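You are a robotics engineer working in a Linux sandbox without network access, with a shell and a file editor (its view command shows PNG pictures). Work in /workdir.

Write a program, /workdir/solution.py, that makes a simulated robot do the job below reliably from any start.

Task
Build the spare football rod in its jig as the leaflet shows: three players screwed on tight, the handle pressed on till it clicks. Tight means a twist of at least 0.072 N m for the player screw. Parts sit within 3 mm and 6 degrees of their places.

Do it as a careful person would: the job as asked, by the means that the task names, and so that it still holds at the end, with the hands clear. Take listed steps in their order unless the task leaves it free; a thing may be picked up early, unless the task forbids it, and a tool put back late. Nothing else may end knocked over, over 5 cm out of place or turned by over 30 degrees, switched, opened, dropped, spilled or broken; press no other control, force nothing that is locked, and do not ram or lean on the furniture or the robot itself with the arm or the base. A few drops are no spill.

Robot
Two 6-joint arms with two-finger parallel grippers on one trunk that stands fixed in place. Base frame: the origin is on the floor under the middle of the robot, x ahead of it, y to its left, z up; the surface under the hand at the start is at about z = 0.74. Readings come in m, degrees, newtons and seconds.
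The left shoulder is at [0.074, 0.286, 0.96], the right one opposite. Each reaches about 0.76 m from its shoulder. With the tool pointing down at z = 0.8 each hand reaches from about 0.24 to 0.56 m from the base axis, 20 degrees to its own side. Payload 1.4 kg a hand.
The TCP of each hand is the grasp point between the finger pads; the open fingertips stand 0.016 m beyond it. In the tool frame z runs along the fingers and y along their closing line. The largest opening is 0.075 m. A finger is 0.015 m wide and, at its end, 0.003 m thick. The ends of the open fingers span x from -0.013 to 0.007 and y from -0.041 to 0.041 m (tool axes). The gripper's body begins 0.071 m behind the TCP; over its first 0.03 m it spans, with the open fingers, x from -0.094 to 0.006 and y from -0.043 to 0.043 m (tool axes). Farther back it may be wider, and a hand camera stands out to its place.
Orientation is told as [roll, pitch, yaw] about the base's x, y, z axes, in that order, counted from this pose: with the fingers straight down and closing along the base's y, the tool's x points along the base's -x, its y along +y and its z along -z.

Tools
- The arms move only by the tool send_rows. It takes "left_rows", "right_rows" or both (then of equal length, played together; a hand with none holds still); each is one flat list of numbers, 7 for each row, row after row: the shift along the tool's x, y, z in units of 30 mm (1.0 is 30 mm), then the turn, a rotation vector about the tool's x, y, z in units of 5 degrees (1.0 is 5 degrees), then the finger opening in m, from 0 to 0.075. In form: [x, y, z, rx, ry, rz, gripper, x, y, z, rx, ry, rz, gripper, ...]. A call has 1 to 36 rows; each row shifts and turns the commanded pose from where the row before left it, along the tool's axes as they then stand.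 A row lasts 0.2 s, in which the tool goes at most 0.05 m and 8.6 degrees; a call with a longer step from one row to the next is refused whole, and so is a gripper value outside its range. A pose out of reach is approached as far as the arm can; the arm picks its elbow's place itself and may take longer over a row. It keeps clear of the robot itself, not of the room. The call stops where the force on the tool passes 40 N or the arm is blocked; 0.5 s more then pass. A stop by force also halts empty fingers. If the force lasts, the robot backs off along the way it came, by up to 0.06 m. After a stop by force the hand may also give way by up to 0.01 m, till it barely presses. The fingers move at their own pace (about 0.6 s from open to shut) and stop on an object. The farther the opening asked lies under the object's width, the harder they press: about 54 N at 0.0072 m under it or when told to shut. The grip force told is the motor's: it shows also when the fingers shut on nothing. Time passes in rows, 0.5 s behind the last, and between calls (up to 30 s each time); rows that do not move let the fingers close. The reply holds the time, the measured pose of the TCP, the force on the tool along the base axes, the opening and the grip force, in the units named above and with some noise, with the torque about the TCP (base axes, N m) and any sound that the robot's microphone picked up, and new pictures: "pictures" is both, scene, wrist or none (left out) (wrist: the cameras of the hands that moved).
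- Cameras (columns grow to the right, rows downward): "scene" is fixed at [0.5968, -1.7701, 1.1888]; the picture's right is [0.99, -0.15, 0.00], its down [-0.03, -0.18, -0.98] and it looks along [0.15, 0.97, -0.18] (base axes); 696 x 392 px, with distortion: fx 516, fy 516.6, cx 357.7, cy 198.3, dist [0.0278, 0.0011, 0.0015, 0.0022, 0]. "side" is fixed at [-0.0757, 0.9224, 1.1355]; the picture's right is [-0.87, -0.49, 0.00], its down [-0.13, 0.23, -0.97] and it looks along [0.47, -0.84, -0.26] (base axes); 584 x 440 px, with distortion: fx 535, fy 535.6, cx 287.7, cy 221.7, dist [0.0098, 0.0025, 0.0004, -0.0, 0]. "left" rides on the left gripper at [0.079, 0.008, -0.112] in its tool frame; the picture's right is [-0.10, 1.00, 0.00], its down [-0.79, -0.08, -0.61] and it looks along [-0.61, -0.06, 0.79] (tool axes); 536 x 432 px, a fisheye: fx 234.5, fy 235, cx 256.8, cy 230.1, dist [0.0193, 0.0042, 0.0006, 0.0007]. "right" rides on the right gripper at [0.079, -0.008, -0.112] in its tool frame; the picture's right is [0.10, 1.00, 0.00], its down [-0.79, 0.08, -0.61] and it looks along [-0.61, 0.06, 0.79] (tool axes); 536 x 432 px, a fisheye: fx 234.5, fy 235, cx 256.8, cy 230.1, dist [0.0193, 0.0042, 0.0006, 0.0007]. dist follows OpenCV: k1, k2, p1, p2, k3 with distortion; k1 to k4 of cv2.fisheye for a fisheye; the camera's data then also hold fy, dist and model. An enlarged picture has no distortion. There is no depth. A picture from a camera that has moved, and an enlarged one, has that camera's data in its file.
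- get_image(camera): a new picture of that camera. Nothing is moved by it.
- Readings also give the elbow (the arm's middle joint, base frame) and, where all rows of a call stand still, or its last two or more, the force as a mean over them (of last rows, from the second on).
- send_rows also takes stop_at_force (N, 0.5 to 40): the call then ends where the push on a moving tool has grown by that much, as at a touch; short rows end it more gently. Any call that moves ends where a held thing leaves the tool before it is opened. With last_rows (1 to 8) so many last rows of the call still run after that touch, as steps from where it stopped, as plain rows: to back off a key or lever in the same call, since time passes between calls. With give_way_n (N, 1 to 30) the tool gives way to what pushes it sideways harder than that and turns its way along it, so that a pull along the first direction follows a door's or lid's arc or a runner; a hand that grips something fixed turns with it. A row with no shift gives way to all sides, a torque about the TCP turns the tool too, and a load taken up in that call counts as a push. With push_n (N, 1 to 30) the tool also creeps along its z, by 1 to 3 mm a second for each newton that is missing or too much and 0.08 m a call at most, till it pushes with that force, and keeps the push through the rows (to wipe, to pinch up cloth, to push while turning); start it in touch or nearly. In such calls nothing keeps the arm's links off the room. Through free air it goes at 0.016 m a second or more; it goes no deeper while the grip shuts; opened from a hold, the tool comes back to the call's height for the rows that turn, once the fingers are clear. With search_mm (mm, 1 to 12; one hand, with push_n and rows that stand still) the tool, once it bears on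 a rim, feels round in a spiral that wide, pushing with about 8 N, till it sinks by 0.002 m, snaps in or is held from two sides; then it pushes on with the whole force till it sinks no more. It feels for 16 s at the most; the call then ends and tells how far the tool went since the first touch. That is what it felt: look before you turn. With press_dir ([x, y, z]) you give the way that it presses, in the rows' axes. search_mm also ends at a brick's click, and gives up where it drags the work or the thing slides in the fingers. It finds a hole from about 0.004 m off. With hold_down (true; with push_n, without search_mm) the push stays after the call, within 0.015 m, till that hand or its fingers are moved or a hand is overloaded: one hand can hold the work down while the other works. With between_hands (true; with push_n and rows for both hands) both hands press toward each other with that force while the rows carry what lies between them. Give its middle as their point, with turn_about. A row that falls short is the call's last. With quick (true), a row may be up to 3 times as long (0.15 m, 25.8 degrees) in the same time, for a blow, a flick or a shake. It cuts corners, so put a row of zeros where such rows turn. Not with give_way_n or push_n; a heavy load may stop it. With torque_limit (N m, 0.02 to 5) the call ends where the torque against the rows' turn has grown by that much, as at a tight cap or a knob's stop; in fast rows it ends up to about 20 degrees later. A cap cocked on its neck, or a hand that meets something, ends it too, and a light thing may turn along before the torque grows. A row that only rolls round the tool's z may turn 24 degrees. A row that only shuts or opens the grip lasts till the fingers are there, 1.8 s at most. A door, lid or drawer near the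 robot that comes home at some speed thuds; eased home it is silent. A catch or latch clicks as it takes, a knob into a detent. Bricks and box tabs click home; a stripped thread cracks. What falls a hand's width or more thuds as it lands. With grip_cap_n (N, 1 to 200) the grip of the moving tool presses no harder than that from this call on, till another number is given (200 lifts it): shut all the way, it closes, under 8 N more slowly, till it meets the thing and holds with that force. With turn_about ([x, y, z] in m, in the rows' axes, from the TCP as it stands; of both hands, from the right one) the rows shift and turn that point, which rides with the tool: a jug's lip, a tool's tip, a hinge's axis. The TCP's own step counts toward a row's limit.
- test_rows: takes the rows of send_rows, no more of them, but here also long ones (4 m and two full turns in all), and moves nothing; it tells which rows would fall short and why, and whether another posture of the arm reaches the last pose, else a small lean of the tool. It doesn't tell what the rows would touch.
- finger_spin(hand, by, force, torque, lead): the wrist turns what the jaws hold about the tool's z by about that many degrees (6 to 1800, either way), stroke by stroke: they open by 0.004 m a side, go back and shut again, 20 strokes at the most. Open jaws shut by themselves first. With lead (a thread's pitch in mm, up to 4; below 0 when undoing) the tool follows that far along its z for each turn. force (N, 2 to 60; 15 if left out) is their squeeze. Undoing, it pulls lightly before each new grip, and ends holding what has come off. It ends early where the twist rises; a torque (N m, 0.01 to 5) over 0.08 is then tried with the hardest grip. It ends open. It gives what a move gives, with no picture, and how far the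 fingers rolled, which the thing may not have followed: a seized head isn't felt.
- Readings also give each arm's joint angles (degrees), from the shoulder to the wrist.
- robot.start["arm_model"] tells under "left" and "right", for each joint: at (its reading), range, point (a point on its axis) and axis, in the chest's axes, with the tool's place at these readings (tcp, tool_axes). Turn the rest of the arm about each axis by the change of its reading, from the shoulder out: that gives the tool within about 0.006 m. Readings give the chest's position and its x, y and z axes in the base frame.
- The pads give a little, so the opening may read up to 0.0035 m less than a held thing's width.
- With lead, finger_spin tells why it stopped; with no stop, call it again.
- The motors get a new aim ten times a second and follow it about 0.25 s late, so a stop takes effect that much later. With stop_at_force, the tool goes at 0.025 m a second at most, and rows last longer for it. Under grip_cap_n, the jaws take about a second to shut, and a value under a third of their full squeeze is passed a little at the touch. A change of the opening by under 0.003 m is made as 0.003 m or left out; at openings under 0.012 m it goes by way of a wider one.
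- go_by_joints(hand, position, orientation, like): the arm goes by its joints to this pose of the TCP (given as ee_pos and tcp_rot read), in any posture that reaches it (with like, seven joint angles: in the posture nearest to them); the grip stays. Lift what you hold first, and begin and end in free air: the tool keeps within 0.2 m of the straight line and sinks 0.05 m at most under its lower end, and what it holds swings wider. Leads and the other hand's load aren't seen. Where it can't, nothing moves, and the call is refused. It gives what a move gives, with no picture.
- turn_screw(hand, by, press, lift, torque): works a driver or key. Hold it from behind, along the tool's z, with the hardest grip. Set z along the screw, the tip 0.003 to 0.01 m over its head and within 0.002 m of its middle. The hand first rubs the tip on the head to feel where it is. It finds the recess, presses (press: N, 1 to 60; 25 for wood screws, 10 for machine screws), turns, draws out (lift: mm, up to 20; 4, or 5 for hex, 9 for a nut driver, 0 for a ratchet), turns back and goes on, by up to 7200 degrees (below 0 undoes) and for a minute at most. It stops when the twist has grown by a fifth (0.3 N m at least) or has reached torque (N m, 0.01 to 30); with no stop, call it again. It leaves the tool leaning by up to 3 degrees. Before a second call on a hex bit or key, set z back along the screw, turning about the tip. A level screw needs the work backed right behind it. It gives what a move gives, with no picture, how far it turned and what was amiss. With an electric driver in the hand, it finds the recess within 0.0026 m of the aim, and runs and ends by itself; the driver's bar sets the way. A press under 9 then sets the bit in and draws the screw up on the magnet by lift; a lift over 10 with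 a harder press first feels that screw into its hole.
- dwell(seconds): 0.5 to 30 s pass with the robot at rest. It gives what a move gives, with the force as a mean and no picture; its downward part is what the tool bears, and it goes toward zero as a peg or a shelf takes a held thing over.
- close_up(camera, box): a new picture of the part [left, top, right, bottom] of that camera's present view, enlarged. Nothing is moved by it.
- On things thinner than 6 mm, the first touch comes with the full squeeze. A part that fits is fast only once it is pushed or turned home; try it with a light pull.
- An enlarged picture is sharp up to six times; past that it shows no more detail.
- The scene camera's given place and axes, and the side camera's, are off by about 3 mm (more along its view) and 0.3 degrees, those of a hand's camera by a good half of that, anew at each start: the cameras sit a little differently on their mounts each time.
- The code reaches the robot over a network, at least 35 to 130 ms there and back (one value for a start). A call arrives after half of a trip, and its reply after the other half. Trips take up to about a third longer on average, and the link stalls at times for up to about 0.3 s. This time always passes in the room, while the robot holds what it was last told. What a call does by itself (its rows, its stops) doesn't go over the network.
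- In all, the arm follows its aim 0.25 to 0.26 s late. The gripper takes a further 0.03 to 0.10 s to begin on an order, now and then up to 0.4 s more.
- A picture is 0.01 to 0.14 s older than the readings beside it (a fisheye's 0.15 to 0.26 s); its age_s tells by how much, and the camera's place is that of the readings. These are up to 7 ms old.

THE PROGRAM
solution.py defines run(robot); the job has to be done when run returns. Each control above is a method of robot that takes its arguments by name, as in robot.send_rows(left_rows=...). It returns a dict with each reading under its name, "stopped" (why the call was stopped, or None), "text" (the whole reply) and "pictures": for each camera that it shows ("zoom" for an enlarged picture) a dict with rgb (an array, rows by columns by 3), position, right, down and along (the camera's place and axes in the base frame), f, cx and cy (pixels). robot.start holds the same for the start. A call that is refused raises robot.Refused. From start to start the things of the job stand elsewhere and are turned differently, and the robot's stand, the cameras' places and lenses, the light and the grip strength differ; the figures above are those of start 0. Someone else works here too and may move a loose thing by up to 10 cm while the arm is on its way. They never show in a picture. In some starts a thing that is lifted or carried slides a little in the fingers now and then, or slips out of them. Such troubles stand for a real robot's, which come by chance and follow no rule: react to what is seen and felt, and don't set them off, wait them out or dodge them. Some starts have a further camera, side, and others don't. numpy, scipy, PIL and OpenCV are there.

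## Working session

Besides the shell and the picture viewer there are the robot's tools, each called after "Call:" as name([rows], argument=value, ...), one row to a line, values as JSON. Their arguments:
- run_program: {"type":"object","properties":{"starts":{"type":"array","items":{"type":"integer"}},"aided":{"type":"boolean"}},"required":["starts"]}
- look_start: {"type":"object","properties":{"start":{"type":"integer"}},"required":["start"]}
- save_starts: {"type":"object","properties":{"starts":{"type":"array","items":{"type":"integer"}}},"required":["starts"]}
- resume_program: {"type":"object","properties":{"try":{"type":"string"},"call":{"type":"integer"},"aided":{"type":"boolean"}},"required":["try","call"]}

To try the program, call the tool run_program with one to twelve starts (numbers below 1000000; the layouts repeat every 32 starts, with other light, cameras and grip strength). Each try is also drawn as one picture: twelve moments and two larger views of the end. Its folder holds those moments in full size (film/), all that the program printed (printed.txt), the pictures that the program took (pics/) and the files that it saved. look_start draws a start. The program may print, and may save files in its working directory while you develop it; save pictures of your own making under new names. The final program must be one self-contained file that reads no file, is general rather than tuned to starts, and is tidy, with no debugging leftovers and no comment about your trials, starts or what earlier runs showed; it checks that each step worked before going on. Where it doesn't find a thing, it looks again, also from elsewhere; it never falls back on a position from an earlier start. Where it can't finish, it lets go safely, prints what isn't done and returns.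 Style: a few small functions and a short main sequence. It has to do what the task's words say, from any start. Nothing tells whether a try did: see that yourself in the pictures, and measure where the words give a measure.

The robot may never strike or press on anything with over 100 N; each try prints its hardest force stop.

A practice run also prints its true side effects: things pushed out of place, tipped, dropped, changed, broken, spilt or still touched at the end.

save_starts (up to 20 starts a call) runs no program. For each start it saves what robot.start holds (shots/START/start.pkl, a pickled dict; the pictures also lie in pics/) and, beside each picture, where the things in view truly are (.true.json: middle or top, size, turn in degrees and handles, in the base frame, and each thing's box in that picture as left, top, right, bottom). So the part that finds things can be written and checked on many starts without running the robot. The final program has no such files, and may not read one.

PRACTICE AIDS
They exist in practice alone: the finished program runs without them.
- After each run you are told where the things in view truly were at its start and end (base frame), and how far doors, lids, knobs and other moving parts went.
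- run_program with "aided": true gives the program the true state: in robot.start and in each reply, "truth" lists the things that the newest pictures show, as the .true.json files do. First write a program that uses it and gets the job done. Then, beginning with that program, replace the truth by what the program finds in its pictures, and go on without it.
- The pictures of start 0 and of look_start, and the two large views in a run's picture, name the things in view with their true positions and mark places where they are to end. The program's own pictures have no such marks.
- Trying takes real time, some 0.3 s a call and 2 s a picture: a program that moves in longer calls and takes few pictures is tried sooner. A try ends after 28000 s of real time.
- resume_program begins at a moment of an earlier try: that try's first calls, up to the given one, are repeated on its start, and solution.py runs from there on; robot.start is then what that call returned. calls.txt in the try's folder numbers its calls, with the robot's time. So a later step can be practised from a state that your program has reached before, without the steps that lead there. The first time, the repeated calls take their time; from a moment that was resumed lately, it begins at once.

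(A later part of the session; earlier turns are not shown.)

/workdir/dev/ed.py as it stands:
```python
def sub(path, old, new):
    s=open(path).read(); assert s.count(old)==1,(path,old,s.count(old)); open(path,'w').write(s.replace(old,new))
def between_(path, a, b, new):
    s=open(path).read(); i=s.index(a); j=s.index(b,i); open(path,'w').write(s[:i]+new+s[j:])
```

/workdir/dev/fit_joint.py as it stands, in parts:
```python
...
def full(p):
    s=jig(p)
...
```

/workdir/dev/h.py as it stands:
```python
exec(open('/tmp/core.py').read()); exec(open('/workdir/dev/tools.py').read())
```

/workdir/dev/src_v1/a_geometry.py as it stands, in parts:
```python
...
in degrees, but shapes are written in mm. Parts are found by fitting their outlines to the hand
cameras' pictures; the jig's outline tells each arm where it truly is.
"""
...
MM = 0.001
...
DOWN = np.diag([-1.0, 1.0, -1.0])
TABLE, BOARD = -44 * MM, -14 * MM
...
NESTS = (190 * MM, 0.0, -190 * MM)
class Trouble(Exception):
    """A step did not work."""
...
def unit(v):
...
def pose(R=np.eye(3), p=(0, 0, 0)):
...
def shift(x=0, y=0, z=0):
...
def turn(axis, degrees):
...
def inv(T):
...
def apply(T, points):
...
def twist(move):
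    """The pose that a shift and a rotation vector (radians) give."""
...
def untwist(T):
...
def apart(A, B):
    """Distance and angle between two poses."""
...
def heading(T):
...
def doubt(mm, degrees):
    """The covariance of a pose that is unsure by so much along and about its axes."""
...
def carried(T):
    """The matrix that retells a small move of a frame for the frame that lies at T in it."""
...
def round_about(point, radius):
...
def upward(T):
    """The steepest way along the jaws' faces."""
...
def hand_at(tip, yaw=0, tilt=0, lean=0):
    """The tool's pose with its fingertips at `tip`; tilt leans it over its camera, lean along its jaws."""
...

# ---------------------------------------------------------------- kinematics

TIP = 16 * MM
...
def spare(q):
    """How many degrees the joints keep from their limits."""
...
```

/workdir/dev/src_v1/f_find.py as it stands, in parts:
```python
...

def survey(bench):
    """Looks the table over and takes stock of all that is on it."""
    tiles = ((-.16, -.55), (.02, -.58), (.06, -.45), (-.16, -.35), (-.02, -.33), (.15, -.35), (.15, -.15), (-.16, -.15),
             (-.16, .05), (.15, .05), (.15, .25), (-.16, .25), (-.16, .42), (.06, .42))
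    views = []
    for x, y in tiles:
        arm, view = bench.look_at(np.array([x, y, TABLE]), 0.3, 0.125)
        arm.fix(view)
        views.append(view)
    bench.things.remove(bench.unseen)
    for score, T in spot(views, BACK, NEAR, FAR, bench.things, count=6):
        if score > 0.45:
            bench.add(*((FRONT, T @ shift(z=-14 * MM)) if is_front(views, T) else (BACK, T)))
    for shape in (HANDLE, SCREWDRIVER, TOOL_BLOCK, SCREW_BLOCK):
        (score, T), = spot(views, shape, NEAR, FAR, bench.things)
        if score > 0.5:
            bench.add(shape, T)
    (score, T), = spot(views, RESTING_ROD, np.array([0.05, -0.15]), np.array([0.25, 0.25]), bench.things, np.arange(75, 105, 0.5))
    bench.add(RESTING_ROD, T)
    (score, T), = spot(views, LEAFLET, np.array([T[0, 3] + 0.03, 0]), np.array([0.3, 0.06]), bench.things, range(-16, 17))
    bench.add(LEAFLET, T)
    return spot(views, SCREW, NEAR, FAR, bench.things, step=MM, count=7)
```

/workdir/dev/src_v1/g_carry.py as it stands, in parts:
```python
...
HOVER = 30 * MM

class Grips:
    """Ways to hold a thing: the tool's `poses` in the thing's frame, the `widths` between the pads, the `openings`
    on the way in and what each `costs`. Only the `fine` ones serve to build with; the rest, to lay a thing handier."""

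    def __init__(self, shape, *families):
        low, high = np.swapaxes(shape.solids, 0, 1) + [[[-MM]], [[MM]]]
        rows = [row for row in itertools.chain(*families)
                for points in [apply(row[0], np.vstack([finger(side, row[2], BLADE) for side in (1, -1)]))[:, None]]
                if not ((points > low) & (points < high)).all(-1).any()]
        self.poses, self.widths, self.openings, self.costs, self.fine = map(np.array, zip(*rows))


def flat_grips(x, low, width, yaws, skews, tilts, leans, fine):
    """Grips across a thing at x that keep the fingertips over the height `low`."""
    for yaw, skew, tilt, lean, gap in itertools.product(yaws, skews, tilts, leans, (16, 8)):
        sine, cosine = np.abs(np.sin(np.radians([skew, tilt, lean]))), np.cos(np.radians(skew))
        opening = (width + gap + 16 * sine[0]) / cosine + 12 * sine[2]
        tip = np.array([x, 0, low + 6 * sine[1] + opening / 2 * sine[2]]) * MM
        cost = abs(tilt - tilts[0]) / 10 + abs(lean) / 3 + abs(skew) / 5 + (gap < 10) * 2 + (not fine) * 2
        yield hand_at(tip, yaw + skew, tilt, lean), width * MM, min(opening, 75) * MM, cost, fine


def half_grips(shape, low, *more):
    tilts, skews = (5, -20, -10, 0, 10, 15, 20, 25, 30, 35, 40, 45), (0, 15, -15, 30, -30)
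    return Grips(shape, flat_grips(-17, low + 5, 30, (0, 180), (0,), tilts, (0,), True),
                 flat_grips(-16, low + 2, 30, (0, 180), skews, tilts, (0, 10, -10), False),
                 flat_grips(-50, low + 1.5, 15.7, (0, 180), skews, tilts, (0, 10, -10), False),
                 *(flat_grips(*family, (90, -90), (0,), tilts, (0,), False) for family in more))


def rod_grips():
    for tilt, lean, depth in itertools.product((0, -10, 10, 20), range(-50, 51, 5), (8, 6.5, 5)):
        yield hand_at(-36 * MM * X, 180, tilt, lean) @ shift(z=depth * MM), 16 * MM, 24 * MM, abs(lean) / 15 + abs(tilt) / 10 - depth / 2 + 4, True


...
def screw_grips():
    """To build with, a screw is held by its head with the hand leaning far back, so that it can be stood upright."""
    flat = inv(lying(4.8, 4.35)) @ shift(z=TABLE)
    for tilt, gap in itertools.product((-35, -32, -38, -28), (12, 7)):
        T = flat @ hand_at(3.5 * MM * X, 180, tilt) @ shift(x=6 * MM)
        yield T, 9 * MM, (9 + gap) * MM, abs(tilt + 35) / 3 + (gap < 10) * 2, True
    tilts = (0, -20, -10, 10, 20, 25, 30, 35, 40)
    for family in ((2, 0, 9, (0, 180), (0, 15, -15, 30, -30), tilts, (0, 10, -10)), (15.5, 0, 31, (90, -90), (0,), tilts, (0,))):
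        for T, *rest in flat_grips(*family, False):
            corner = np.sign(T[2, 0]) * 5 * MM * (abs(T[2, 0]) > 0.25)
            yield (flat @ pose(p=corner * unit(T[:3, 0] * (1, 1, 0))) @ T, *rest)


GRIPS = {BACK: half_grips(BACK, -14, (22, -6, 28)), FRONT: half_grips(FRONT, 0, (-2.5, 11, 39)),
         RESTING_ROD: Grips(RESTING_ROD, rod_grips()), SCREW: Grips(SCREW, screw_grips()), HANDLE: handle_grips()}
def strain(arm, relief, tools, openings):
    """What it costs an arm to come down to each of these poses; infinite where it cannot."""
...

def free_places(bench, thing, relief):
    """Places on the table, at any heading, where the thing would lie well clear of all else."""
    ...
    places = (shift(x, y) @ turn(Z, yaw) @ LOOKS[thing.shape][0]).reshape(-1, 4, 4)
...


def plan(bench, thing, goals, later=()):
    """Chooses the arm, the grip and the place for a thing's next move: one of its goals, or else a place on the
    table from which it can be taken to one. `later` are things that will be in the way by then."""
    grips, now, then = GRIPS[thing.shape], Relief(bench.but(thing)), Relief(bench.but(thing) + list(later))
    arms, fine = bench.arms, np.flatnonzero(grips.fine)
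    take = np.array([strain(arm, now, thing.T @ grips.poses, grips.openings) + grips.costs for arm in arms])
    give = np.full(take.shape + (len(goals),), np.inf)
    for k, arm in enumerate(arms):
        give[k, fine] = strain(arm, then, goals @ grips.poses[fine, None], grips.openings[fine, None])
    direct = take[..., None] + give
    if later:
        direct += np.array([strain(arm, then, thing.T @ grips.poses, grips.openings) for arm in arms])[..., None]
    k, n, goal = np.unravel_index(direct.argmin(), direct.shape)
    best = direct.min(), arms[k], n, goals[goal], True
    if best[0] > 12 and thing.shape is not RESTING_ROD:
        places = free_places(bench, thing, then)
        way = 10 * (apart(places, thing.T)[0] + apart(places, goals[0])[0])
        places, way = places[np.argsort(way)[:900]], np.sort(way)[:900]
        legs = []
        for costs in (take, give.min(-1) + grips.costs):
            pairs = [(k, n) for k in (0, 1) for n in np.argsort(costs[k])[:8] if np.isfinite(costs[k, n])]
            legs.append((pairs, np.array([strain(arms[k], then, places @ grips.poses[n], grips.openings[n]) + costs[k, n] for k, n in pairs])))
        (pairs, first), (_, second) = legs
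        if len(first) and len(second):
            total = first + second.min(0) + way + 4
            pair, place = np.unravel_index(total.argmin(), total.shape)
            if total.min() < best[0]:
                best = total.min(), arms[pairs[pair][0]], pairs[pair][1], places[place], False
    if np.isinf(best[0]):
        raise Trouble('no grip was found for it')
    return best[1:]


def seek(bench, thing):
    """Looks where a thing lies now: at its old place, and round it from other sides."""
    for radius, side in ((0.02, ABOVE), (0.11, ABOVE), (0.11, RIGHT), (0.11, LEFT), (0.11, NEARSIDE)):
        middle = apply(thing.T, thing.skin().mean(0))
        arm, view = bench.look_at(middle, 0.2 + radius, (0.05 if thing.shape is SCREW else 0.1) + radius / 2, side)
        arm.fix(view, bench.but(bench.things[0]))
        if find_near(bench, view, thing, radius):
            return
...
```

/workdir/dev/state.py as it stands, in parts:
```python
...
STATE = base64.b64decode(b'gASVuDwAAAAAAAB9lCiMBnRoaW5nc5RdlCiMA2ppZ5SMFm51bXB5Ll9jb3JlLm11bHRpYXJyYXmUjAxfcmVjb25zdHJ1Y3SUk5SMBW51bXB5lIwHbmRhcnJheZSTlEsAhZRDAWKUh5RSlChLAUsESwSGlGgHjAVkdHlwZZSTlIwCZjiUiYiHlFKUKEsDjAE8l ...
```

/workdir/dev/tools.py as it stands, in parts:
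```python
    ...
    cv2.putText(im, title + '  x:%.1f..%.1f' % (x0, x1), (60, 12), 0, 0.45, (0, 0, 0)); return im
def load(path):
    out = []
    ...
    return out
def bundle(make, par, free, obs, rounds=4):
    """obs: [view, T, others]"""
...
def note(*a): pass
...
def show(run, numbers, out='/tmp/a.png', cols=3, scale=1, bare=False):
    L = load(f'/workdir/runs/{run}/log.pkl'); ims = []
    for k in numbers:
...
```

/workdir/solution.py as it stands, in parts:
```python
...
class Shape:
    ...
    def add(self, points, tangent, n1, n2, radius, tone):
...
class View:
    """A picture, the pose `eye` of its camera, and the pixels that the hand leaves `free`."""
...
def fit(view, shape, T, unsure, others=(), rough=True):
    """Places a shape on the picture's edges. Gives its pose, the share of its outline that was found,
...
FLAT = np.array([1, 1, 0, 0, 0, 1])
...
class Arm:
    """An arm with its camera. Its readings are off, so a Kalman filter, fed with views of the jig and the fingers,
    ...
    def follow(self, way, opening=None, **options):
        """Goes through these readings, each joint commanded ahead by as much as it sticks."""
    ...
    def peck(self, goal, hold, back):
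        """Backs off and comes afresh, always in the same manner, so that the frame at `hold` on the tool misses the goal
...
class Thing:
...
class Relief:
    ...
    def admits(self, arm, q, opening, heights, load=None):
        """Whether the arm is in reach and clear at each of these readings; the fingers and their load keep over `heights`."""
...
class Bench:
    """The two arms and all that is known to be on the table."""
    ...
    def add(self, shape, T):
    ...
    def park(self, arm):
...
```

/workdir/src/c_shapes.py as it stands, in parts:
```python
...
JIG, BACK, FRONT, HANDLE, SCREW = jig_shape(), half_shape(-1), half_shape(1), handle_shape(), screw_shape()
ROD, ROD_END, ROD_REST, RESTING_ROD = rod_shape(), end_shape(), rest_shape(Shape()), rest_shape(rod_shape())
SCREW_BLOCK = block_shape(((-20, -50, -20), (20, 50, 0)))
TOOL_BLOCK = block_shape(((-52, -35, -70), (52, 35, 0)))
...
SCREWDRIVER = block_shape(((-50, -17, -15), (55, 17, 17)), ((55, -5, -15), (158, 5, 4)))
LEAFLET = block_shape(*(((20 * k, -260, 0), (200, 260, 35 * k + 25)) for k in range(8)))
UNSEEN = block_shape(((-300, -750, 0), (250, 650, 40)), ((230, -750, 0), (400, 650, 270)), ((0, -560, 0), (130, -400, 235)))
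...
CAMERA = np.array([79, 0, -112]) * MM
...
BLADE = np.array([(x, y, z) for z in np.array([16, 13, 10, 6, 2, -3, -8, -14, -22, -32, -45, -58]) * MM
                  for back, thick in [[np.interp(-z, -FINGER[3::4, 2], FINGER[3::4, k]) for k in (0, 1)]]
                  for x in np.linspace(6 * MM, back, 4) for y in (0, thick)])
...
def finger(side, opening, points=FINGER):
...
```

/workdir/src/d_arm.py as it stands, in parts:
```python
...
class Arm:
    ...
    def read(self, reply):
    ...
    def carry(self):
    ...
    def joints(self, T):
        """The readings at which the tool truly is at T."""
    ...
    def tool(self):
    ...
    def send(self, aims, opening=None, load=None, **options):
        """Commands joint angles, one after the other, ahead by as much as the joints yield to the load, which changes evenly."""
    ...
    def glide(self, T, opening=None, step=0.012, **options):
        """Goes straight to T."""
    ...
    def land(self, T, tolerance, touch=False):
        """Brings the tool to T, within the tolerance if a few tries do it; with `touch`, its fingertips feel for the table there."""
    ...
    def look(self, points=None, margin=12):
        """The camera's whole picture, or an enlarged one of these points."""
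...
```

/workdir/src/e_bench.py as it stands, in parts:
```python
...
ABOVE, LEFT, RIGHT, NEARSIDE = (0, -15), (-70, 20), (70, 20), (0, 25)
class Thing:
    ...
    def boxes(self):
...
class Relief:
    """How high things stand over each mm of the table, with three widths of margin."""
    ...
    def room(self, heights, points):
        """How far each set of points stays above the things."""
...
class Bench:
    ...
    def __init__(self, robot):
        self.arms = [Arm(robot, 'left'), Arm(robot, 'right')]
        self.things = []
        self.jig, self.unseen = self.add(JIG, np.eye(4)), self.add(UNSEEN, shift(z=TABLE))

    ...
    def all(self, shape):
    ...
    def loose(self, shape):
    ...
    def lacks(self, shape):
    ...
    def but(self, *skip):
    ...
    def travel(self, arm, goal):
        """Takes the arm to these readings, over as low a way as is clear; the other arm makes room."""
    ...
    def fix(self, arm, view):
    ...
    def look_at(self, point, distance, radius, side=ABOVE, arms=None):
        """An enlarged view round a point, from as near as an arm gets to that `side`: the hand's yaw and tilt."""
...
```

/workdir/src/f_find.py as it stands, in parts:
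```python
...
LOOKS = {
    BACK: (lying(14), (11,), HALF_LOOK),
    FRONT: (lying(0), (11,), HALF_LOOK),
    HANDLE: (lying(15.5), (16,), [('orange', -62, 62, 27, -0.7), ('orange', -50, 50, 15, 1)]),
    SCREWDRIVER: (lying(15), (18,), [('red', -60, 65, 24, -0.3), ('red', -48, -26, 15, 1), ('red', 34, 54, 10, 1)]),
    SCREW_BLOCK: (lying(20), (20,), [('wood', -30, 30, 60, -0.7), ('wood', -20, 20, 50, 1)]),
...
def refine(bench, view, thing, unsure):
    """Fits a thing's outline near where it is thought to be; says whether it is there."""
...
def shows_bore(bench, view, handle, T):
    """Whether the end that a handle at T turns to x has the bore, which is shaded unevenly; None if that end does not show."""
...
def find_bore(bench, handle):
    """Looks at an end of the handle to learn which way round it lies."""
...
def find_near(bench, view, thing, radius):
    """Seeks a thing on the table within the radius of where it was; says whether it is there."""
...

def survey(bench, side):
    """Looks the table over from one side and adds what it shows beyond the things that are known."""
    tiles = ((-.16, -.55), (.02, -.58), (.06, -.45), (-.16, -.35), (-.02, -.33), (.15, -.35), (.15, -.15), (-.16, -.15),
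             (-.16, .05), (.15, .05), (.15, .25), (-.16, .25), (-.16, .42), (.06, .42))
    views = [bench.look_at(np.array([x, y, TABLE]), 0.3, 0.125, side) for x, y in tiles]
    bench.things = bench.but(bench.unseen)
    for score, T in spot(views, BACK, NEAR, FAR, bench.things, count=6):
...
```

```bash
cd /workdir; df -h . | tail -1; du -sh runs/018_start10/* | sort -h | tail -5; ls runs/018_start10/pics | head -5; free -g | head -2; head -c 600 runs/030_start10/calls.txt
```

```text
/dev/vda        252G  2.8G   79G   4% /
1.4M	runs/018_start10/state.pkl
1.7M	runs/018_start10/film.png
3.5M	runs/018_start10/film
27M	runs/018_start10/pics
57M	runs/018_start10/log.pkl
000_left.json
000_left.png
000_right.json
000_right.png
000_scene.json
               total        used        free      shared  buff/cache   available
Mem:               3           0           3           0           0           3
1 0.3 s get_image
2 1.8 s get_image
3 3.2 s close_up
4 3.4 s test_rows
5 8.0 s send_rows
6 8.0 s test_rows
7 13.2 s send_rows
8 13.5 s close_up
9 13.7 s test_rows
10 18.5 s send_rows
11 18.8 s close_up
12 19.0 s test_rows
13 24.3 s send_rows
14 24.6 s close_up
15 24.8 s test_rows
16 27.4 s send_rows
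17 27.7 s close_up
18 28.1 s close_up
19 28.5 s close_up
20 28.6 s test_rows
21 35.2 s send_rows
22 35.4 s test_rows
23 42.4 s send_rows
24 42.7 s close_up
25 42.9 s test_rows
26 48.7 s send_rows
27 49.0 s close_up
28 49.2 s test_rows
29 52.7 s send_rows
30 53.0 s close_up
31 53.2 s test_rows
32 56
```

```bash
cd /workdir; ls runs/018_start10/pics | sed -n 9,24p | tr '\n' ' '; ls runs/030_start10/pics runs/028_start10/pics | tr '\n' ' '
cat > /tmp/p2.py <<'EOF'
exec(open('/workdir/dev/ed.py').read())
p='src/g_carry.py'
between_(p,'class Grips:','def half_grips','''class Grips:
    """Ways to hold a thing: the tool's `poses` in the thing's frame, the same once the jaws have `shut`, the `widths`
    between the pads, the `openings` on the way in and what each `costs`. Only the `fine` ones serve to build with."""

    def __init__(self, shape, *families):
        low, high = np.swapaxes(shape.solids, 0, 1) + [[[-MM]], [[MM]]]
        rows = [row for row in itertools.chain(*families)
                for points in [apply(row[0], np.vstack([finger(side, row[3], BLADE) for side in (1, -1)]))[:, None]]
                if not ((points > low) & (points < high)).all(-1).any()]
        self.poses, self.shut, self.widths, self.openings, self.costs, self.fine = map(np.array, zip(*rows))


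def flat_grips(x, low, width, yaws, skews, tilts, leans, fine):
    """Grips across a thing at x that keep the fingertips over the height `low`."""
    for yaw, skew, tilt, lean, gap in itertools.product(yaws, skews, tilts, leans, (16, 8)):
        sine, cosine = np.abs(np.sin(np.radians([skew, tilt, lean]))), np.cos(np.radians(skew))
        opening = (width + gap + 16 * sine[0]) / cosine + 12 * sine[2]
        tip = np.array([x, 0, low + 6 * sine[1] + opening / 2 * sine[2]]) * MM
        cost = abs(tilt - tilts[0]) / 10 + abs(lean) / 3 + abs(skew) / 5 + (gap < 10) * 2 + (not fine) * 2
        yield hand_at(tip, yaw + skew, tilt, lean), hand_at(tip, yaw, tilt, lean), width * MM, min(opening, 75) * MM, cost, fine


''')
sub(p,"""        yield hand_at(-36 * MM * X, 180, tilt, lean) @ shift(z=depth * MM), 16 * MM, 24 * MM, abs(lean) / 15 + abs(tilt) / 10 - depth / 2 + 4, True
""","""        T = hand_at(-36 * MM * X, 180, tilt, lean) @ shift(z=depth * MM)
        yield T, T, 16 * MM, 24 * MM, abs(lean) / 15 + abs(tilt) / 10 - depth / 2 + 4, True
""")
sub(p,"yield T, 9 * MM, (9 + gap)","yield T, T, 9 * MM, (9 + gap)")
sub(p,"""        for T, *rest in flat_grips(*family, False):
            corner = np.sign(T[2, 0]) * 5 * MM * (abs(T[2, 0]) > 0.25)
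            yield (flat @ pose(p=corner * unit(T[:3, 0] * (1, 1, 0))) @ T, *rest)
""","""        for T, _, *rest in flat_grips(*family, False):
            corner = np.sign(T[2, 0]) * 5 * MM * (abs(T[2, 0]) > 0.25)
            T = flat @ pose(p=corner * unit(T[:3, 0] * (1, 1, 0))) @ T
            yield (T, T, *rest)
""")
sub(p,"tilts = (0, -20, -10, 10, 20, 25, 30, 35, 40)\n","tilts = (0, -20, -10, 10, 20, 25, 30, 35, 40, 45)\n")
s=open(p).read()
s=s[:s.index('def plan(bench')]+'''def plan(bench, thing, goals, later=()):
    """Chooses a thing's next move: to one of its goals, or else to a place on the table from which it can be taken
    to one. `later` are things that will be in the way by then. Gives the cost, arm, grip, place and whether it is a goal."""
    grips, now, then = GRIPS[thing.shape], Relief(bench.but(thing)), Relief(bench.but(thing) + list(later))
    arms, fine = bench.arms, np.flatnonzero(grips.fine)
    costs = grips.costs + 2 * thing.troubles * np.random.default_rng(thing.troubles).random(len(grips.costs))
    take = np.array([strain(arm, now, thing.T @ grips.poses, grips.openings) + costs for arm in arms])
    give = np.full(take.shape + (len(goals),), np.inf)
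    for k, arm in enumerate(arms):
        give[k, fine] = strain(arm, then, goals @ grips.poses[fine, None], grips.openings[fine, None])
    direct = take[..., None] + give + (np.inf if later else 0)
    k, n, goal = np.unravel_index(direct.argmin(), direct.shape)
    best = direct.min(), arms[k], n, goals[goal], True
    if best[0] > 12 and thing.shape is not RESTING_ROD:
        places = free_places(thing, then)
        way = 10 * (apart(places, thing.T)[0] + apart(places, goals[0])[0])
        places, way = places[np.argsort(way)[:900]], np.sort(way)[:900]
        legs = []
        for leg in (take, give.min(-1) + costs):
            pairs = [(k, n) for k in (0, 1) for n in np.argsort(leg[k])[:8] if np.isfinite(leg[k, n])]
            legs.append((pairs, np.array([strain(arms[k], then, places @ grips.shut[n], grips.openings[n]) + leg[k, n] for k, n in pairs])))
        (pairs, first), (_, second) = legs
        if len(first) and len(second):
            total = first + second.min(0) + way + 4
            pair, place = np.unravel_index(total.argmin(), total.shape)
            if total.min() < best[0]:
                best = total.min(), arms[pairs[pair][0]], pairs[pair][1], places[place], False
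    return best


def handiest(bench, shape, goals):
    """The loose thing of a kind that is the easiest to bring to a goal."""
    if bench.lacks(shape):
        survey(bench)
    if not bench.loose(shape):
        raise Trouble('the part was not found')
    return min(bench.loose(shape), key=lambda thing: plan(bench, thing, goals)[0] + 10 * apart(thing.T, goals[0])[0] + 3 * thing.troubles)


def is_there(bench, view, thing, radius):
    near = thing.shape is not SCREW and refine(bench, view, thing, doubt((3, 3, 1.5), (1, 1, 3)))
    return near or thing.shape in LOOKS and find_near(bench, view, thing, radius)


def seek(bench, thing):
    """Looks where a thing lies now: at its old place, and round it from other sides."""
    for radius, side in ((0.02, ABOVE), (0.11, ABOVE), (0.11, RIGHT), (0.11, LEFT), (0.11, NEARSIDE)):
        middle = apply(thing.T, thing.skin().mean(0))
        view = bench.look_at(middle, 0.2 + radius, (0.05 if thing.shape is SCREW else 0.1) + radius / 2, side)
        if is_there(bench, view, thing, radius):
            return find_bore(bench, thing) if thing.shape is HANDLE else None
    bench.things.remove(thing)
    raise Trouble('it is not where it was')


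def around(thing):
    return np.vstack(thing.boxes())


def check_hold(bench, arm, points=None):
    """Sees how the held thing sits in the hand, and where the jig is if it shows; gives the view."""
    view, slide = arm.look(around(arm.held) if points is None else points), carried(shift(z=-0.01) @ arm.hold)
    if not any(refine(bench, view, arm.held, slide @ doubt((size, 0.5, size), (1, 2 * size, 1)) @ slide.T) for size in (1.5, 6)):
        raise Trouble('it does not sit right in the hand')
    arm.hold = inv(arm.tool) @ arm.held.T
    bench.fix(arm, view)
    return view


def take(bench, arm, thing, n):
    """Shuts the hand on a thing that lies there, with its nth grip."""
    grips, small = GRIPS[thing.shape], thing.shape is SCREW
    grip, width, up = grips.poses[n], grips.widths[n], upward(thing.T @ grips.poses[n])
    bench.travel(arm, arm.joints(pose(p=HOVER * up) @ thing.T @ grip))
    arm.wide = grips.openings[n]
    arm.grip(arm.wide)
    for lift in (16 * MM, 0):
        if not is_there(bench, arm.look(around(thing), 20), thing, 0.015):
            raise Trouble('it is not where it was')
        arm.land(pose(p=lift * up) @ thing.T @ grip, (3 if lift else 1.3) * MM, small and not lift)
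    note('grip', arm, thing, grip)
    if small:
        thing.T = shift(z=apply(arm.tool, TIP * Z)[2] - apply(thing.T @ grip, TIP * Z)[2]) @ thing.T
    off = untwist(inv(thing.T @ grip) @ arm.tool) * (1, 0, 1, 0, 1, 0)
    arm.grip(0)
    note('width', arm.width)
    if not width - 5 * MM < arm.width < width + (2 if grips.fine[n] else 12) * MM:
        raise Trouble('the fingers did not shut on it')
    arm.held, arm.hold = thing, inv(grips.shut[n] @ twist(off))
    arm.carry()


def lift(bench, arm):
    """Lifts the held thing off the table, drawing it out first if something stands over it."""
    relief, skin = Relief(bench.but(arm.held)), apply(arm.held.T, arm.held.skin())
    steps = np.vstack([np.zeros(3)] + [size * turn(Z, np.arange(0, 360, 45))[:, :3, 0] for size in (0.005, 0.01, 0.02)])
    aside = steps[np.argmax(relief.room(relief.easy, skin + steps[:, None] + 8 * MM * Z) > 0)]
    if aside.any():
        arm.glide(pose(p=aside + MM * Z) @ arm.tool, step=0.003)
    arm.glide(shift(z=HOVER) @ arm.tool)


def let_go(arm, place=None):
    """Opens the hand and takes it clear; what it held then lies at `place`."""
    if place is not None:
        arm.held.T = place
    arm.held = None
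    arm.send([arm.aim] * 3, arm.wide, load=np.zeros((2, 3)))
    if arm.tool[2, 3] < 0.045:
        arm.glide(pose(p=HOVER * upward(arm.tool)) @ arm.tool, step=0.006)


def lay(bench, arm, place):
    """Lays the held thing on the table."""
    bench.travel(arm, arm.joints(shift(z=HOVER) @ place @ inv(arm.hold)))
    arm.glide(shift(z=-1.5 * MM) @ place @ inv(arm.hold), step=0.004)
    let_go(arm, place)


def move(bench, thing, goals, later=()):
    """Takes a thing up. If the hand can then bring it to one of its goals, gives that arm and goal; else lays it handier."""
    seek(bench, thing)
    cost, arm, n, place, direct = plan(bench, thing, goals, later)
    if np.isinf(cost):
        raise Trouble('no grip was found for it')
    note('plan', arm, thing, n, place, direct, cost)
    take(bench, arm, thing, n)
    lift(bench, arm)
    return (arm, place) if direct else lay(bench, arm, place)


def fetch(bench, shape, goals):
    """Brings a loose thing of a kind into a hand that can take it to one of its goals; gives that arm and goal."""
    thing = bench.busy = handiest(bench, shape, goals)
    for _ in range(5):
        taken = move(bench, thing, goals)
        if taken:
            return taken
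    raise Trouble('it could not be taken')


def free_hands(bench):
    """Lays down what a hand still holds, and takes the hands clear."""
    for arm in bench.arms:
        thing = arm.held
        if thing and arm.width < 2 * MM:
            let_go(arm, shift(*thing.T[:2, 3]) @ turn(Z, heading(thing.T)) @ LOOKS[thing.shape][0])
        elif thing:
            if thing.T[2, 3] < 0.05:
                lift(bench, arm)
            relief = Relief(bench.but(thing))
            places = free_places(thing, relief)
            lay(bench, arm, places[np.argmin(strain(arm, relief, places @ inv(arm.hold), arm.wide) + 20 * apart(places, thing.T)[0])])
        elif not arm.parked:
            let_go(arm)
'''
s=s.replace("def free_places(bench, thing, relief):","def free_places(thing, relief):")
open(p,'w').write(s)
p='src/f_find.py'
sub(p,'''def survey(bench, side):
    """Looks the table over from one side and adds''','''def survey(bench):
    """Looks the table over, each time from another side, and adds''')
sub(p,"""    views = [bench.look_at(np.array([x, y, TABLE]), 0.3, 0.125, side) for x, y in tiles]
""","""    views = [bench.look_at(np.array([x, y, TABLE]), 0.3, 0.125, bench.sides[0]) for x, y in tiles]
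    bench.sides = bench.sides[1:] + bench.sides[:1]
""")
p='src/e_bench.py'
sub(p,"""        self.things = []
""","""        self.things, self.busy, self.sides = [], None, [ABOVE, RIGHT, LEFT, NEARSIDE]
""")
EOF
python3 /tmp/p2.py && echo ok
```

```text
001_left.json 001_left.png 002_right.json 002_right.png 003_zoom.json 003_zoom.png 010_zoom.json 010_zoom.png 014_zoom.json 014_zoom.png 018_zoom.json 018_zoom.png 021_zoom.json 021_zoom.png 022_zoom.json 022_zoom.png runs/028_start10/pics: 865_zoom.json 865_zoom.png 870_zoom.json 870_zoom.png 875_zoom.json 875_zoom.png 880_zoom.json 880_zoom.png 885_zoom.json 885_zoom.png  runs/030_start10/pics: 866_zoom.json 866_zoom.png ok
```

```bash
cd /workdir; cat > src/h_build.py <<'EOF'


# ---------------------------------------------------------------- the halves and the rod

def astray(arm, half, goal):
    """How far a half's corners lie from their places; what the camera tells along its line of sight counts for less."""
    corners = np.array([(-70, 0, 0), (10, 15, 0), (10, -15, 0)]) * MM
    off, ray = apply(half.T, corners) - apply(goal, corners), unit(apply(goal, corners) - apply(arm.tool, CAMERA))
    return np.linalg.norm(off - 0.65 * ray * (off * ray).sum(1, keepdims=True), axis=1).max()


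def nest_view(goal):
    return round_about(goal[:3, 3] - (0.02, 0, 0.014), 0.06)


def seat(bench, arm, goal):
    """Sets a held half down on its place again and again, each time with a better aim, till it sinks in."""
    miss = np.zeros(6)
    bench.travel(arm, arm.joints(shift(z=HOVER) @ goal @ inv(arm.hold)))
    check_hold(bench, arm, np.vstack([around(arm.held), nest_view(goal)]))
    for n in range(16):
        aim = goal @ twist(-miss * FLAT) @ shift(z=(10 if n == 0 else -4) * MM)
        miss += max(0.6 / (1 + n / 2), 0.3) * (arm.peck(aim, arm.hold, 23 * MM * Z) - miss)
        check_hold(bench, arm, np.vstack([around(arm.held), nest_view(goal)]))
        note('seen', n, mm(inv(goal) @ arm.held.T), 'astray %.1f' % (astray(arm, arm.held, goal) * 1000))
        if astray(arm, arm.held, goal) < 1.6 * MM:
            return
    raise Trouble('it did not go in')


def place_half(bench, shape, y):
    arm, goal = fetch(bench, shape, shift(y=y)[None])
    half = arm.held
    seat(bench, arm, goal)
    let_go(arm, goal)
    view = arm.look(np.vstack([around(half), nest_view(goal)]))
    bench.fix(arm, view)
    found = refine(bench, view, half, doubt(2, 2))
    note('END', mm(inv(goal) @ half.T), 'astray %.1f' % (astray(arm, half, goal) * 1000))
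    if not found or astray(arm, half, goal) > 2.2 * MM:
        raise Trouble('it does not lie in its nest')
    half.T, half.placed = goal, True


def clear_way(bench):
    """Moves the parts that lie where the rod's end will stand over them."""
    rod = Thing(ROD, ROD_HOME)
    relief = Relief([rod])
    for shape, goals in ((FRONT, shift(y=np.array(NESTS))), (SCREW, screw_goals(NESTS[2])), (HANDLE, handle_goals())):
        for thing in bench.loose(shape):
            points = apply(thing.T, thing.skin())
            if relief.room(relief.wide, points + round_about(0, 0.012)[:, None] + 0.015 * Z).min() < -0.01:
                bench.busy = thing
                move(bench, thing, goals, [rod])


def lay_rod(bench):
    """Lays the rod in the grooves, a little short of the stop, and slides it home."""
    rod, = bench.all(RESTING_ROD)
    goal = shift(y=-6 * MM) @ ROD_HOME
    if not refine(bench, bench.look_at(apply(rod.T, -0.23 * X), 0.22, 0.1), rod, doubt((5, 7, 1), (0.2, 0.2, 1))):
        raise Trouble('the rod is not in its rest')
    cost, arm, n, *_ = plan(bench, rod, goal[None])
    if np.isinf(cost):
        raise Trouble('no grip was found for it')
    note('plan', arm, rod, n, goal, True, cost)
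    take(bench, arm, rod, n)
    rod.shape, middle = ROD, apply(arm.hold, -30 * MM * X)
    bench.add(ROD_REST, rod.T)
    arm.send([arm.aim] * 3, load=np.array([4.2 * Z, middle]))
    for place in (shift(z=0.06) @ rod.T, shift(z=0.038) @ goal):
        arm.glide(place @ inv(arm.hold), step=0.008)
    miss = np.zeros(6)
    for n, height in enumerate((16, 12, 12, -1)):
        hold = arm.hold
        check_hold(bench, arm, nest_view(shift()))
        note('hold', mm(inv(hold) @ arm.hold))
        arm.hold = hold @ shift(x=(inv(hold) @ arm.hold)[0, 3])
        miss += 0.8 / (1 + n / 2) * (arm.peck(goal @ twist(-miss) @ shift(z=height * MM), arm.hold, 20 * MM * Z) - miss)
        note('peck', n, mm(inv(goal) @ rod.T), 'miss', (miss * 1000)[:3].round(1))
    for force, y in (((0, 0, -2), -6), ((0, 4, -1), -1), ((0, 10, -1), 2), ((0, 2, -1), 0.5)):
        arm.send([arm.joints(shift(y=y * MM) @ ROD_HOME @ inv(arm.hold))] * 5, load=np.array([force, middle]))
        note('push', force, mm(inv(ROD_HOME) @ rod.T))
    let_go(arm, ROD_HOME)
    for y in NESTS:
        rod.T = ROD_HOME
        refine(bench, bench.look_at(y * Y, 0.16, 0.06), rod, doubt((2, 0.3, 0.3), (4, 0.05, 0.05)))
        note('END', mm(inv(ROD_HOME) @ rod.T))
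    rod.T, rod.placed = ROD_HOME, True


# ---------------------------------------------------------------- the screws

FACE = 14 * MM


def screw_goals(y):
    """A screw that stands with its tip at the mouth of a player's hole, turned this way and that."""
    return shift(y=y, z=FACE + 31 * MM) @ turn(Z, np.arange(120, 241, 15.0)) @ turn(Y, 90)


def player_seen(bench, view, y, screw):
    """Where a player shows in the view, as against its nest."""
    T, share, _ = fit(view, FRONT, shift(y=y), doubt(1, 0.5), [screw])
    note('refine', view, Thing(FRONT, shift(y=y)), T, share)
    if share < 0.4:
        raise Trouble('the player is not in its nest')
    return T @ shift(y=-y)


def enter(bench, arm, y, goal):
    """Sets a held screw's tip down by its hole again and again, each time with a better aim, till it sinks in."""
    screw, mouth, miss, rng = arm.held, shift(y=y, z=FACE), np.zeros(6), np.random.default_rng(0)
    bench.travel(arm, arm.joints(shift(z=0.015) @ goal @ inv(arm.hold)))
    for n in range(20):
        view = arm.look(np.vstack([around(Thing(FRONT, shift(y=y))), screw.T[:3, 3]]))
        if not any(refine(bench, view, screw, doubt(np.array([1.5, 0.7, 0.5]) * size, (0.1, size, 2 * size))) for size in (1, 4)):
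            raise Trouble('it does not sit right in the hand')
        arm.hold = inv(arm.tool) @ screw.T
        bench.fix(arm, view)
        point, eye = apply(inv(player_seen(bench, view, y, screw)), [apply(screw.T, 31 * MM * X), view.eye[:3, 3]])
        if n > 1 and abs(point[2] - FACE) < 3 * MM:
            point += (point - eye) * (FACE - point[2]) / (point - eye)[2]
        tip = pose((arm.hold @ inv(goal))[:3, :3], apply(inv(arm.tool), point))
        aim = mouth @ twist(-miss * FLAT) @ shift(*rng.normal(size=2) * n * 0.06 * MM, z=(3 if n == 0 else -6) * MM)
        note('tip', ((point - mouth[:3, 3]) / MM).round(1), 'hold', place_text(arm.hold))
        miss += max(0.6 / (1 + n / 2), 0.3) * (arm.peck(aim, tip, 16 * MM * Z) - miss)
        note('peck', n, mm(inv(mouth) @ arm.tool @ tip), 'miss', (miss * 1000)[:3].round(1))
        if (arm.tool @ tip)[2, 3] < FACE - 3 * MM:
            arm.glide(shift(z=-7 * MM) @ arm.tool, step=0.002)
            note('deep', mm(inv(mouth) @ arm.tool @ tip))
            if (arm.tool @ tip)[2, 3] < FACE - 8 * MM:
                return
            arm.glide(shift(z=15 * MM) @ arm.tool, step=0.004)
    raise Trouble('it did not go in')


def head_height(bench, arm, screw, y):
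    """Looks at an upright screw; gives how far its head stands over the player."""
    view = arm.look(np.vstack([around(Thing(FRONT, shift(y=y))), (0, y, 0.035)]))
    bench.fix(arm, view)
    off = player_seen(bench, view, y, screw)
    others = [Thing(shape, off @ T) for shape, T in ((FRONT, shift(y=y)), (BACK, shift(y=y)), (ROD, ROD_HOME))]
    for higher in (0, 6, 12, -5):
        guess = off @ shift(z=higher * MM) @ screw.T
        seen, share, _ = fit(view, SCREW, guess, doubt((2, 0.15, 0.15), (0.1, 0.5, 0.5)), others)
        note('refine', view, screw, seen, share)
        if share > 0.6:
            screw.T = inv(off) @ guess @ shift(x=(inv(guess) @ seen)[0, 3])
            return screw.T[2, 3] - 4 * MM - FACE
    raise Trouble('no screw stands in the hole')


def set_screw(bench, y):
    arm, goal = fetch(bench, SCREW, screw_goals(y))
    screw = arm.held
    enter(bench, arm, y, goal)
    let_go(arm, shift(y=y, z=FACE + 9 * MM) @ turn(Y, 90))
    note('END gap', head_height(bench, arm, screw, y))
    screw.placed = True


def on_head(place, yaw, tilt):
    """The tool's pose with the lower corners of its fingertips at the middle of a screw's head."""
    return hand_at(place, yaw, tilt) @ shift(x=-np.minimum(tilt / 6, 3.5) * MM)


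def plan_stroke(bench, place):
    """The arm, the tilt and the headings, clockwise, of the longest stroke that can be made round an upright screw."""
    relief, yaws, best = Relief(bench.things), np.arange(150, -151, -5.0), []
    for arm, tilt in itertools.product(bench.arms, range(10, 41, 5)):
        q = np.array([arm.joints(on_head(place + z * Z, yaws, tilt)) for z in (3 * MM, 25 * MM)])
        fine = (relief.admits(arm, q, 20 * MM, relief.tight - 0.02) & (spare(q) > 9)).all(0)
        ends = np.flatnonzero(np.diff(np.r_[0, fine, 0])).reshape(-1, 2)
        best += [(min(b - a, 31) - tilt / 3, arm, tilt, yaws[a + max(b - a - 31, 0) // 2:b][:31]) for a, b in ends]
    if not best:
        raise Trouble('no hand can turn it')
    return max(best, key=lambda b: b[0])[1:]


def resists(arm, way, torque):
    """Turns what the hand holds along a way; says whether the twist reached the torque before its end."""
    try:
        arm.follow(arm.joints(way), torque_limit=torque)
    except Trouble as stop:
        if 'torque' not in str(stop):
            raise
        return True
    return False


def tighten(bench, y):
    """Turns a screw in by its head, stroke by stroke, till it lies on the player and has twice borne the twist."""
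    screw, place = min(bench.all(SCREW), key=lambda screw: abs(screw.T[1, 3] - y)), np.array([0, y, FACE])
    arm, tilt, yaws = plan_stroke(bench, place)
    bench.travel(arm, arm.joints(on_head(place + 0.025 * Z, yaws[0], tilt)))
    arm.wide = 20 * MM
    arm.grip(arm.wide)
    torque, borne = 0.17, 0
    for _ in range(40):
        gap = head_height(bench, arm, screw, y)
        head = place + max(gap - MM, MM) * Z
        arm.land(on_head(head, yaws[0], tilt), 1.2 * MM)
        arm.grip(0)
        gripped, down = 6 * MM < arm.width < 10 * MM, gap < 0.6 * MM
        tight = gripped and resists(arm, on_head(head, yaws[1:], tilt), float(np.clip(torque, 0.09, 0.14)))
        note('STROKE', arm.hand, tilt, yaws[0], yaws[-1], 'gap %.2f' % (gap * 1000), arm.width, arm.reply[arm.hand + '_grip_force'], torque, tight, arm.heard)
        borne += tight and down
        torque -= 0.01 * (gripped and down and not tight)
        if borne == 2:
            return let_go(arm)
        arm.grip(arm.wide)
        turned = yaws[:np.argmin(apart(on_head(head, yaws, tilt), arm.tool)[1]) + 1]
        arm.follow(arm.joints(on_head(head + 0.012 * Z, np.r_[turned[::-2], yaws[0]], tilt)))
    raise Trouble('it did not get tight')


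# ---------------------------------------------------------------- the handle

HANDLE_HOME, RUN, FLEX = shift(y=-335 * MM) @ turn(Z, 90), 45 * MM, 0.55 * MM


def handle_goals():
    """The handle just before the rod's end, on one or another of its flats."""
    return HANDLE_HOME @ shift(x=-RUN - 4 * MM) @ turn(X, np.array([0, 45, -45.0]))


def sight(bench, arm):
    """Sees how the handle sits in the hand and where the rod's end is; gives the view."""
    handle = arm.held
    view = arm.look(np.vstack([round_about(-0.275 * Y, 0.012), apply(handle.T, round_about(0.04 * X, 0.02))]))
    if not any(refine(bench, view, handle, doubt((2 * size, 0.5, 1.5 * size), (1, 2 * size, 1))) for size in (1, 4)):
        raise Trouble('it does not sit right in the hand')
    arm.hold = inv(arm.tool) @ handle.T
    arm.fix(view, [handle], ROD_END)
    return view


def line_up(bench, arm, goal):
    miss = np.zeros(6)
    for n in range(10):
        sight(bench, arm)
        off = untwist(inv(goal) @ arm.held.T @ shift(x=0.05) @ shift(x=-0.05))
        mouth = apply(inv(goal) @ arm.held.T, 0.05 * X)
        note('line', n, mm(inv(goal) @ arm.held.T), (mouth / MM).round(1), place_text(arm.hold))
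        if n > 1 and np.linalg.norm(mouth[1:]) < 0.9 * MM:
            return
        miss += max(0.7 / (1 + n / 2), 0.3) * (arm.peck(goal @ twist(-miss), arm.hold, 20 * MM * Z) - miss)


def push(arm, home, along, force):
    """Aims the held handle at a place along the rod, with a force; gives how far it has truly come."""
    aim = arm.joints(shift(z=0.5 * MM) @ home @ shift(x=along + FLEX * force) @ inv(arm.hold))
    arm.send(np.linspace(arm.aim, aim, 5)[1:], load=np.array([force * Y, arm.hold[:3, 3]]))
    note('PUSH', force, mm(inv(home) @ arm.held.T), arm.reply[arm.hand + '_force'], arm.heard)
    return (inv(home) @ arm.held.T)[0, 3] - FLEX * force


def slide_on(arm, home):
    """Pushes the handle along the rod, harder where it sticks, till it clicks; says whether it did."""
    along, force, arm.heard = -RUN - 4 * MM, 0, ''
    while force <= (8 if along < 10 * MM - RUN else 30):
        before, along = along, push(arm, home, min(along + 3 * MM, 2 * MM), force)
        if 'snap' in arm.heard:
            break
        force = force + 2 if along - before < 1.5 * MM else max(force - 2, 2)
    push(arm, home, along, 0)
    return 'snap' in arm.heard


def press_handle(bench):
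    arm, goal = fetch(bench, HANDLE, handle_goals())
    handle, home = arm.held, goal @ shift(x=RUN + 4 * MM)
    bench.travel(arm, arm.joints(shift(z=0.02) @ goal @ inv(arm.hold)))
    note('bore in hand', shows_bore(bench, sight(bench, arm), handle, handle.T))
    for _ in range(4):
        line_up(bench, arm, goal)
        if slide_on(arm, home):
            sight(bench, arm)
            note('END', mm(inv(home) @ handle.T))
            handle.placed = True
            return let_go(arm, home)
        arm.glide(goal @ inv(arm.hold), step=0.004)
    raise Trouble('it did not click')
EOF
cat > src/i_main.py <<'EOF'


# ---------------------------------------------------------------- the job

PLAYERS = (('left', NESTS[0]), ('right', NESTS[2]), ('middle', NESTS[1]))
STEPS = [('finding the jig', calibrate), ('finding the parts', survey),
         *(('the %s back half' % name, place_half, BACK, y) for name, y in PLAYERS),
         ('making way for the rod', clear_way), ('the rod', lay_rod),
         *(('the %s front half' % name, place_half, FRONT, y) for name, y in PLAYERS),
         *(('setting the %s screw' % name, set_screw, y) for name, y in PLAYERS),
         *(('tightening the %s screw' % name, tighten, y) for name, y in PLAYERS),
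         ('the handle', press_handle)]


def attempt(bench, name, step, *arguments):
    """Tries a step a few times, freeing the hands in between; says whether it worked."""
    note('step', bench, name)
    for n in range(5):
        try:
            if n:
                free_hands(bench)
            step(bench, *arguments)
            return True
        except Trouble as trouble:
            print('%s: %s' % (name, trouble))
            note('TROUBLE', name, trouble)
            if bench.busy:
                bench.busy.troubles += 1
    return False


def withdraw(bench):
    free_hands(bench)
    for arm in bench.arms:
        bench.park(arm)


def run(robot):
    bench = Bench(robot)
    undone = list(itertools.dropwhile(lambda step: attempt(bench, *step), STEPS))
    attempt(bench, 'taking the hands clear', withdraw)
    print('Not done: %s.' % ', '.join(step[0] for step in undone) if undone else 'The rod is built.')
EOF
cat > dev/hooks.py <<'EOF'


# ---- dev hooks
import pickle, warnings, traceback; warnings.simplefilter("ignore")
np.set_printoptions(precision=2, suppress=True, linewidth=200)
LOG, MOVES, CTX, STATES = [], [], {}, {}
def mm(T):
    d = untwist(T); return np.r_[d[:3] * 1000, np.degrees(d[3:])].round(1)
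def dump():
    pickle.dump(LOG, open('log.pkl', 'wb')); pickle.dump(MOVES, open('moves.pkl', 'wb')); pickle.dump(STATES, open('states.pkl', 'wb'))
_send = Arm.send
def send_logged(self, aims, *a, **k):
    q0, aim0 = self.q, self.aim
    try:
        return _send(self, aims, *a, **k)
    finally:
        MOVES.append(dict(n=CTX['robot'].n, hand=self.hand, q0=q0, aim0=aim0, aims=np.atleast_2d(aims), q=self.q, aim=self.aim, force=self.reply[self.hand + '_force'], torque=self.reply[self.hand + '_torque'], told=self.told, tool=self.tool, width=self.width, clock=self.reply['clock']))
Arm.send = send_logged
class Spy:
    def __init__(self, robot):
        self._r, self.start, self.Refused, self.truth, self.n, self.pics = robot, robot.start, robot.Refused, robot.start.get('truth'), 0, 0
    def __getattr__(self, name):
        def call(**k):
            self.n += 1
            r = getattr(self._r, name)(**k)
            self.pics += len(r.get('pictures') or ())
            if r.get('truth'): self.truth = r['truth']
            if r.get('heard'): say('HEARD', r['heard'])
            if r.get('stopped') and 'torque' not in r['stopped']: say('STOPPED', r['stopped'])
            return r
        return call
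NAMES = {JIG: 'jig', BACK: 'back', FRONT: 'front', HANDLE: 'handle', ROD: 'rod', RESTING_ROD: 'rrod', SCREW: 'screw', SCREW_BLOCK: 'sblock', TOOL_BLOCK: 'tblock', SCREWDRIVER: 'driver', ROD_REST: 'rest', LEAFLET: 'leaflet', UNSEEN: 'unseen', ROD_END: 'end'}
NOTES = open('notes.txt', 'w')
def say(*a):
    print('[%d]' % CTX['robot'].n, *a, file=NOTES, flush=True)
def place_text(T):
    return '(%.1f %.1f %.1f | %.1f %.1f %.1f)' % (*(T[:3, 3] * 1000), *Rotation.from_matrix(T[:3, :3]).as_euler('xyz', degrees=True))
def note(tag, *a):
    if tag in ('fix', 'refine', 'near'):
        view, thing, T, share = a
        LOG[view.number]['items'].append((tag, NAMES.get(thing.shape, 'jig'), view.eye, thing.T, T, share))
        say('v%d' % view.number, tag, NAMES.get(thing.shape), '%.2f' % share, place_text(T), 'moved', mm(inv(thing.T) @ T))
    elif tag == 'plan':
        arm, thing, n, place, direct, cost = a; g = GRIPS[thing.shape]
        say('PLAN %.1f' % cost, arm.hand, NAMES[thing.shape], place_text(thing.T), 'grip', place_text(g.poses[n] @ inv(pose(DOWN))), round(g.openings[n], 4), 'to', place_text(place), direct)
    elif tag == 'grip':
        arm, thing, grip = a
        say('grip off', mm(inv(thing.T @ grip) @ arm.tool), 'q', arm.q.round(0))
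    elif tag == 'step':
        bench, name = a; k = ([s[0] for s in STEPS] + [name]).index(name)
        say('STEP', k, name, 'clock', bench.arms[0].reply['clock'], bench.arms[1].reply['clock']); save_state(bench, k); dump()
        if k == 2:
            for t in bench.things: say('  ', NAMES[t.shape], place_text(t.T))
        if k == CTX.get('until'): raise SystemExit
    else:
        say(tag, *a)
_look = Arm.look
def look_logged(self, *a, **k):
    view = _look(self, *a, **k); view.number = len(LOG)
    LOG.append(dict(lens={k: v for k, v in view.lens.items() if k != 'rgb'}, pic=self.robot.pics - 1, eye=view.eye, free=cv2.imencode('.png', view.free)[1], items=[], truth=self.robot.truth, n=self.robot.n, tool=self.tool, hand=self.hand, width=self.width, q=self.q))
    return view
Arm.look = look_logged
def save_state(bench, k):
    arms = []
    for a in bench.arms:
        d = {k: v for k, v in a.__dict__.items() if k not in ('robot', 'reply', 'held')}; d['lens'] = {k: v for k, v in a.lens.items() if k != 'rgb'}
        d['held'] = bench.things.index(a.held) if a.held else None; arms.append(d)
    STATES[k] = pickle.dumps(dict(things=[(NAMES[t.shape], t.T, t.placed) for t in bench.things], arms=arms, n=CTX['robot'].n, k=k, sides=bench.sides))
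def restore(robot, state):
    s = pickle.loads(state); shapes = {v: k for k, v in NAMES.items()}
    bench = Bench.__new__(Bench); bench.unseen = bench.busy = None; bench.arms = []; bench.things = []; bench.sides = s['sides']
    for n, T, placed in s['things']:
        bench.add(shapes[n], T).placed = placed
        if n == 'unseen': bench.unseen = bench.things[-1]
    bench.jig = bench.things[0]
    for d in s['arms']:
        a = Arm.__new__(Arm); a.__dict__.update(d); a.robot = robot; a.reply = robot.start; a.lens = dict(a.lens, rgb=np.zeros((432, 536, 3))); bench.arms.append(a)
        a.held = None if a.held is None else bench.things[a.held]
    return bench, s
_run = run
def run(robot):
    robot = CTX['robot'] = Spy(robot)
    try:
        if 'STATE' in globals():
            bench, s = restore(robot, STATE); robot.n = s['n']
            if 'experiment' in globals():
                return experiment(bench)
            undone = list(itertools.dropwhile(lambda step: attempt(bench, *step), STEPS[s['k']:]))
            attempt(bench, 'taking the hands clear', withdraw); print('undone', [u[0] for u in undone][:1])
        else:
            _run(robot)
    except SystemExit:
        pass
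    except Exception:
        say(traceback.format_exc()); print(traceback.format_exc()[-600:])
    finally:
        dump()
EOF
cat > mkstate.py <<'EOF'
import sys,base64,pickle
run,k=sys.argv[1],int(sys.argv[2])
s=pickle.load(open(f'/workdir/runs/{run}/states.pkl','rb'))[k]
until=f'CTX["until"] = {sys.argv[3]}\n' if len(sys.argv)>3 else ''
open('/workdir/dev/state.py','w').write('\nimport base64\nSTATE = base64.b64decode(%r)\n'%base64.b64encode(s)+until)
print('call',pickle.loads(s)['n'])
EOF
python3 - <<'EOF'
exec(open('/workdir/dev/ed.py').read())
sub('src/a_geometry.py',"# ---------------------------------------------------------------- kinematics","# ---------------------------------------------------------------- kinematics")
sub('src/c_shapes.py',"ROD, ROD_END, ROD_REST, RESTING_ROD =","ROD_HOME = turn(Z, 90)\nROD, ROD_END, ROD_REST, RESTING_ROD =")
sub('src/h_build.py',"        off = untwist(inv(goal) @ arm.held.T @ shift(x=0.05) @ shift(x=-0.05))\n","")
between_('dev/tools.py','def load(path):','def bundle','''def load(run, numbers=None):
    out = pickle.load(open(f'/workdir/runs/{run}/log.pkl', 'rb'))
    pics = sorted((p for p in glob.glob(f'/workdir/runs/{run}/pics/*.png') if '/000_' not in p), key=lambda p: int(p.split('/')[-1].split('_')[0]))
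    for k, r in enumerate(out):
        if numbers is not None and k not in numbers: continue
        if 'pic' in r:
            r['lens']['rgb'] = np.array(Image.open(pics[r['pic']]).convert('RGB'))
            v = View(r['lens'], r['eye']); v.free = cv2.imdecode(r['free'], 0)
        else:
            v = View(r['lens'], r['eye']); v.free = np.unpackbits(r['free'])[:v.free.size].reshape(v.free.shape)
        r['view'] = v
    return out
''')
sub('dev/tools.py',"L = load(f'/workdir/runs/{run}/log.pkl'); ims = []","L = load(run, numbers); ims = []")
EOF
./build.sh dev/hooks.py; cat dev/h.py; cd /tmp && python3 -c "
exec(open('/workdir/solution.py').read())
print(len(STEPS))"
```

```text
exec(open('/tmp/core.py').read()); exec(open('/workdir/dev/tools.py').read())
17
```

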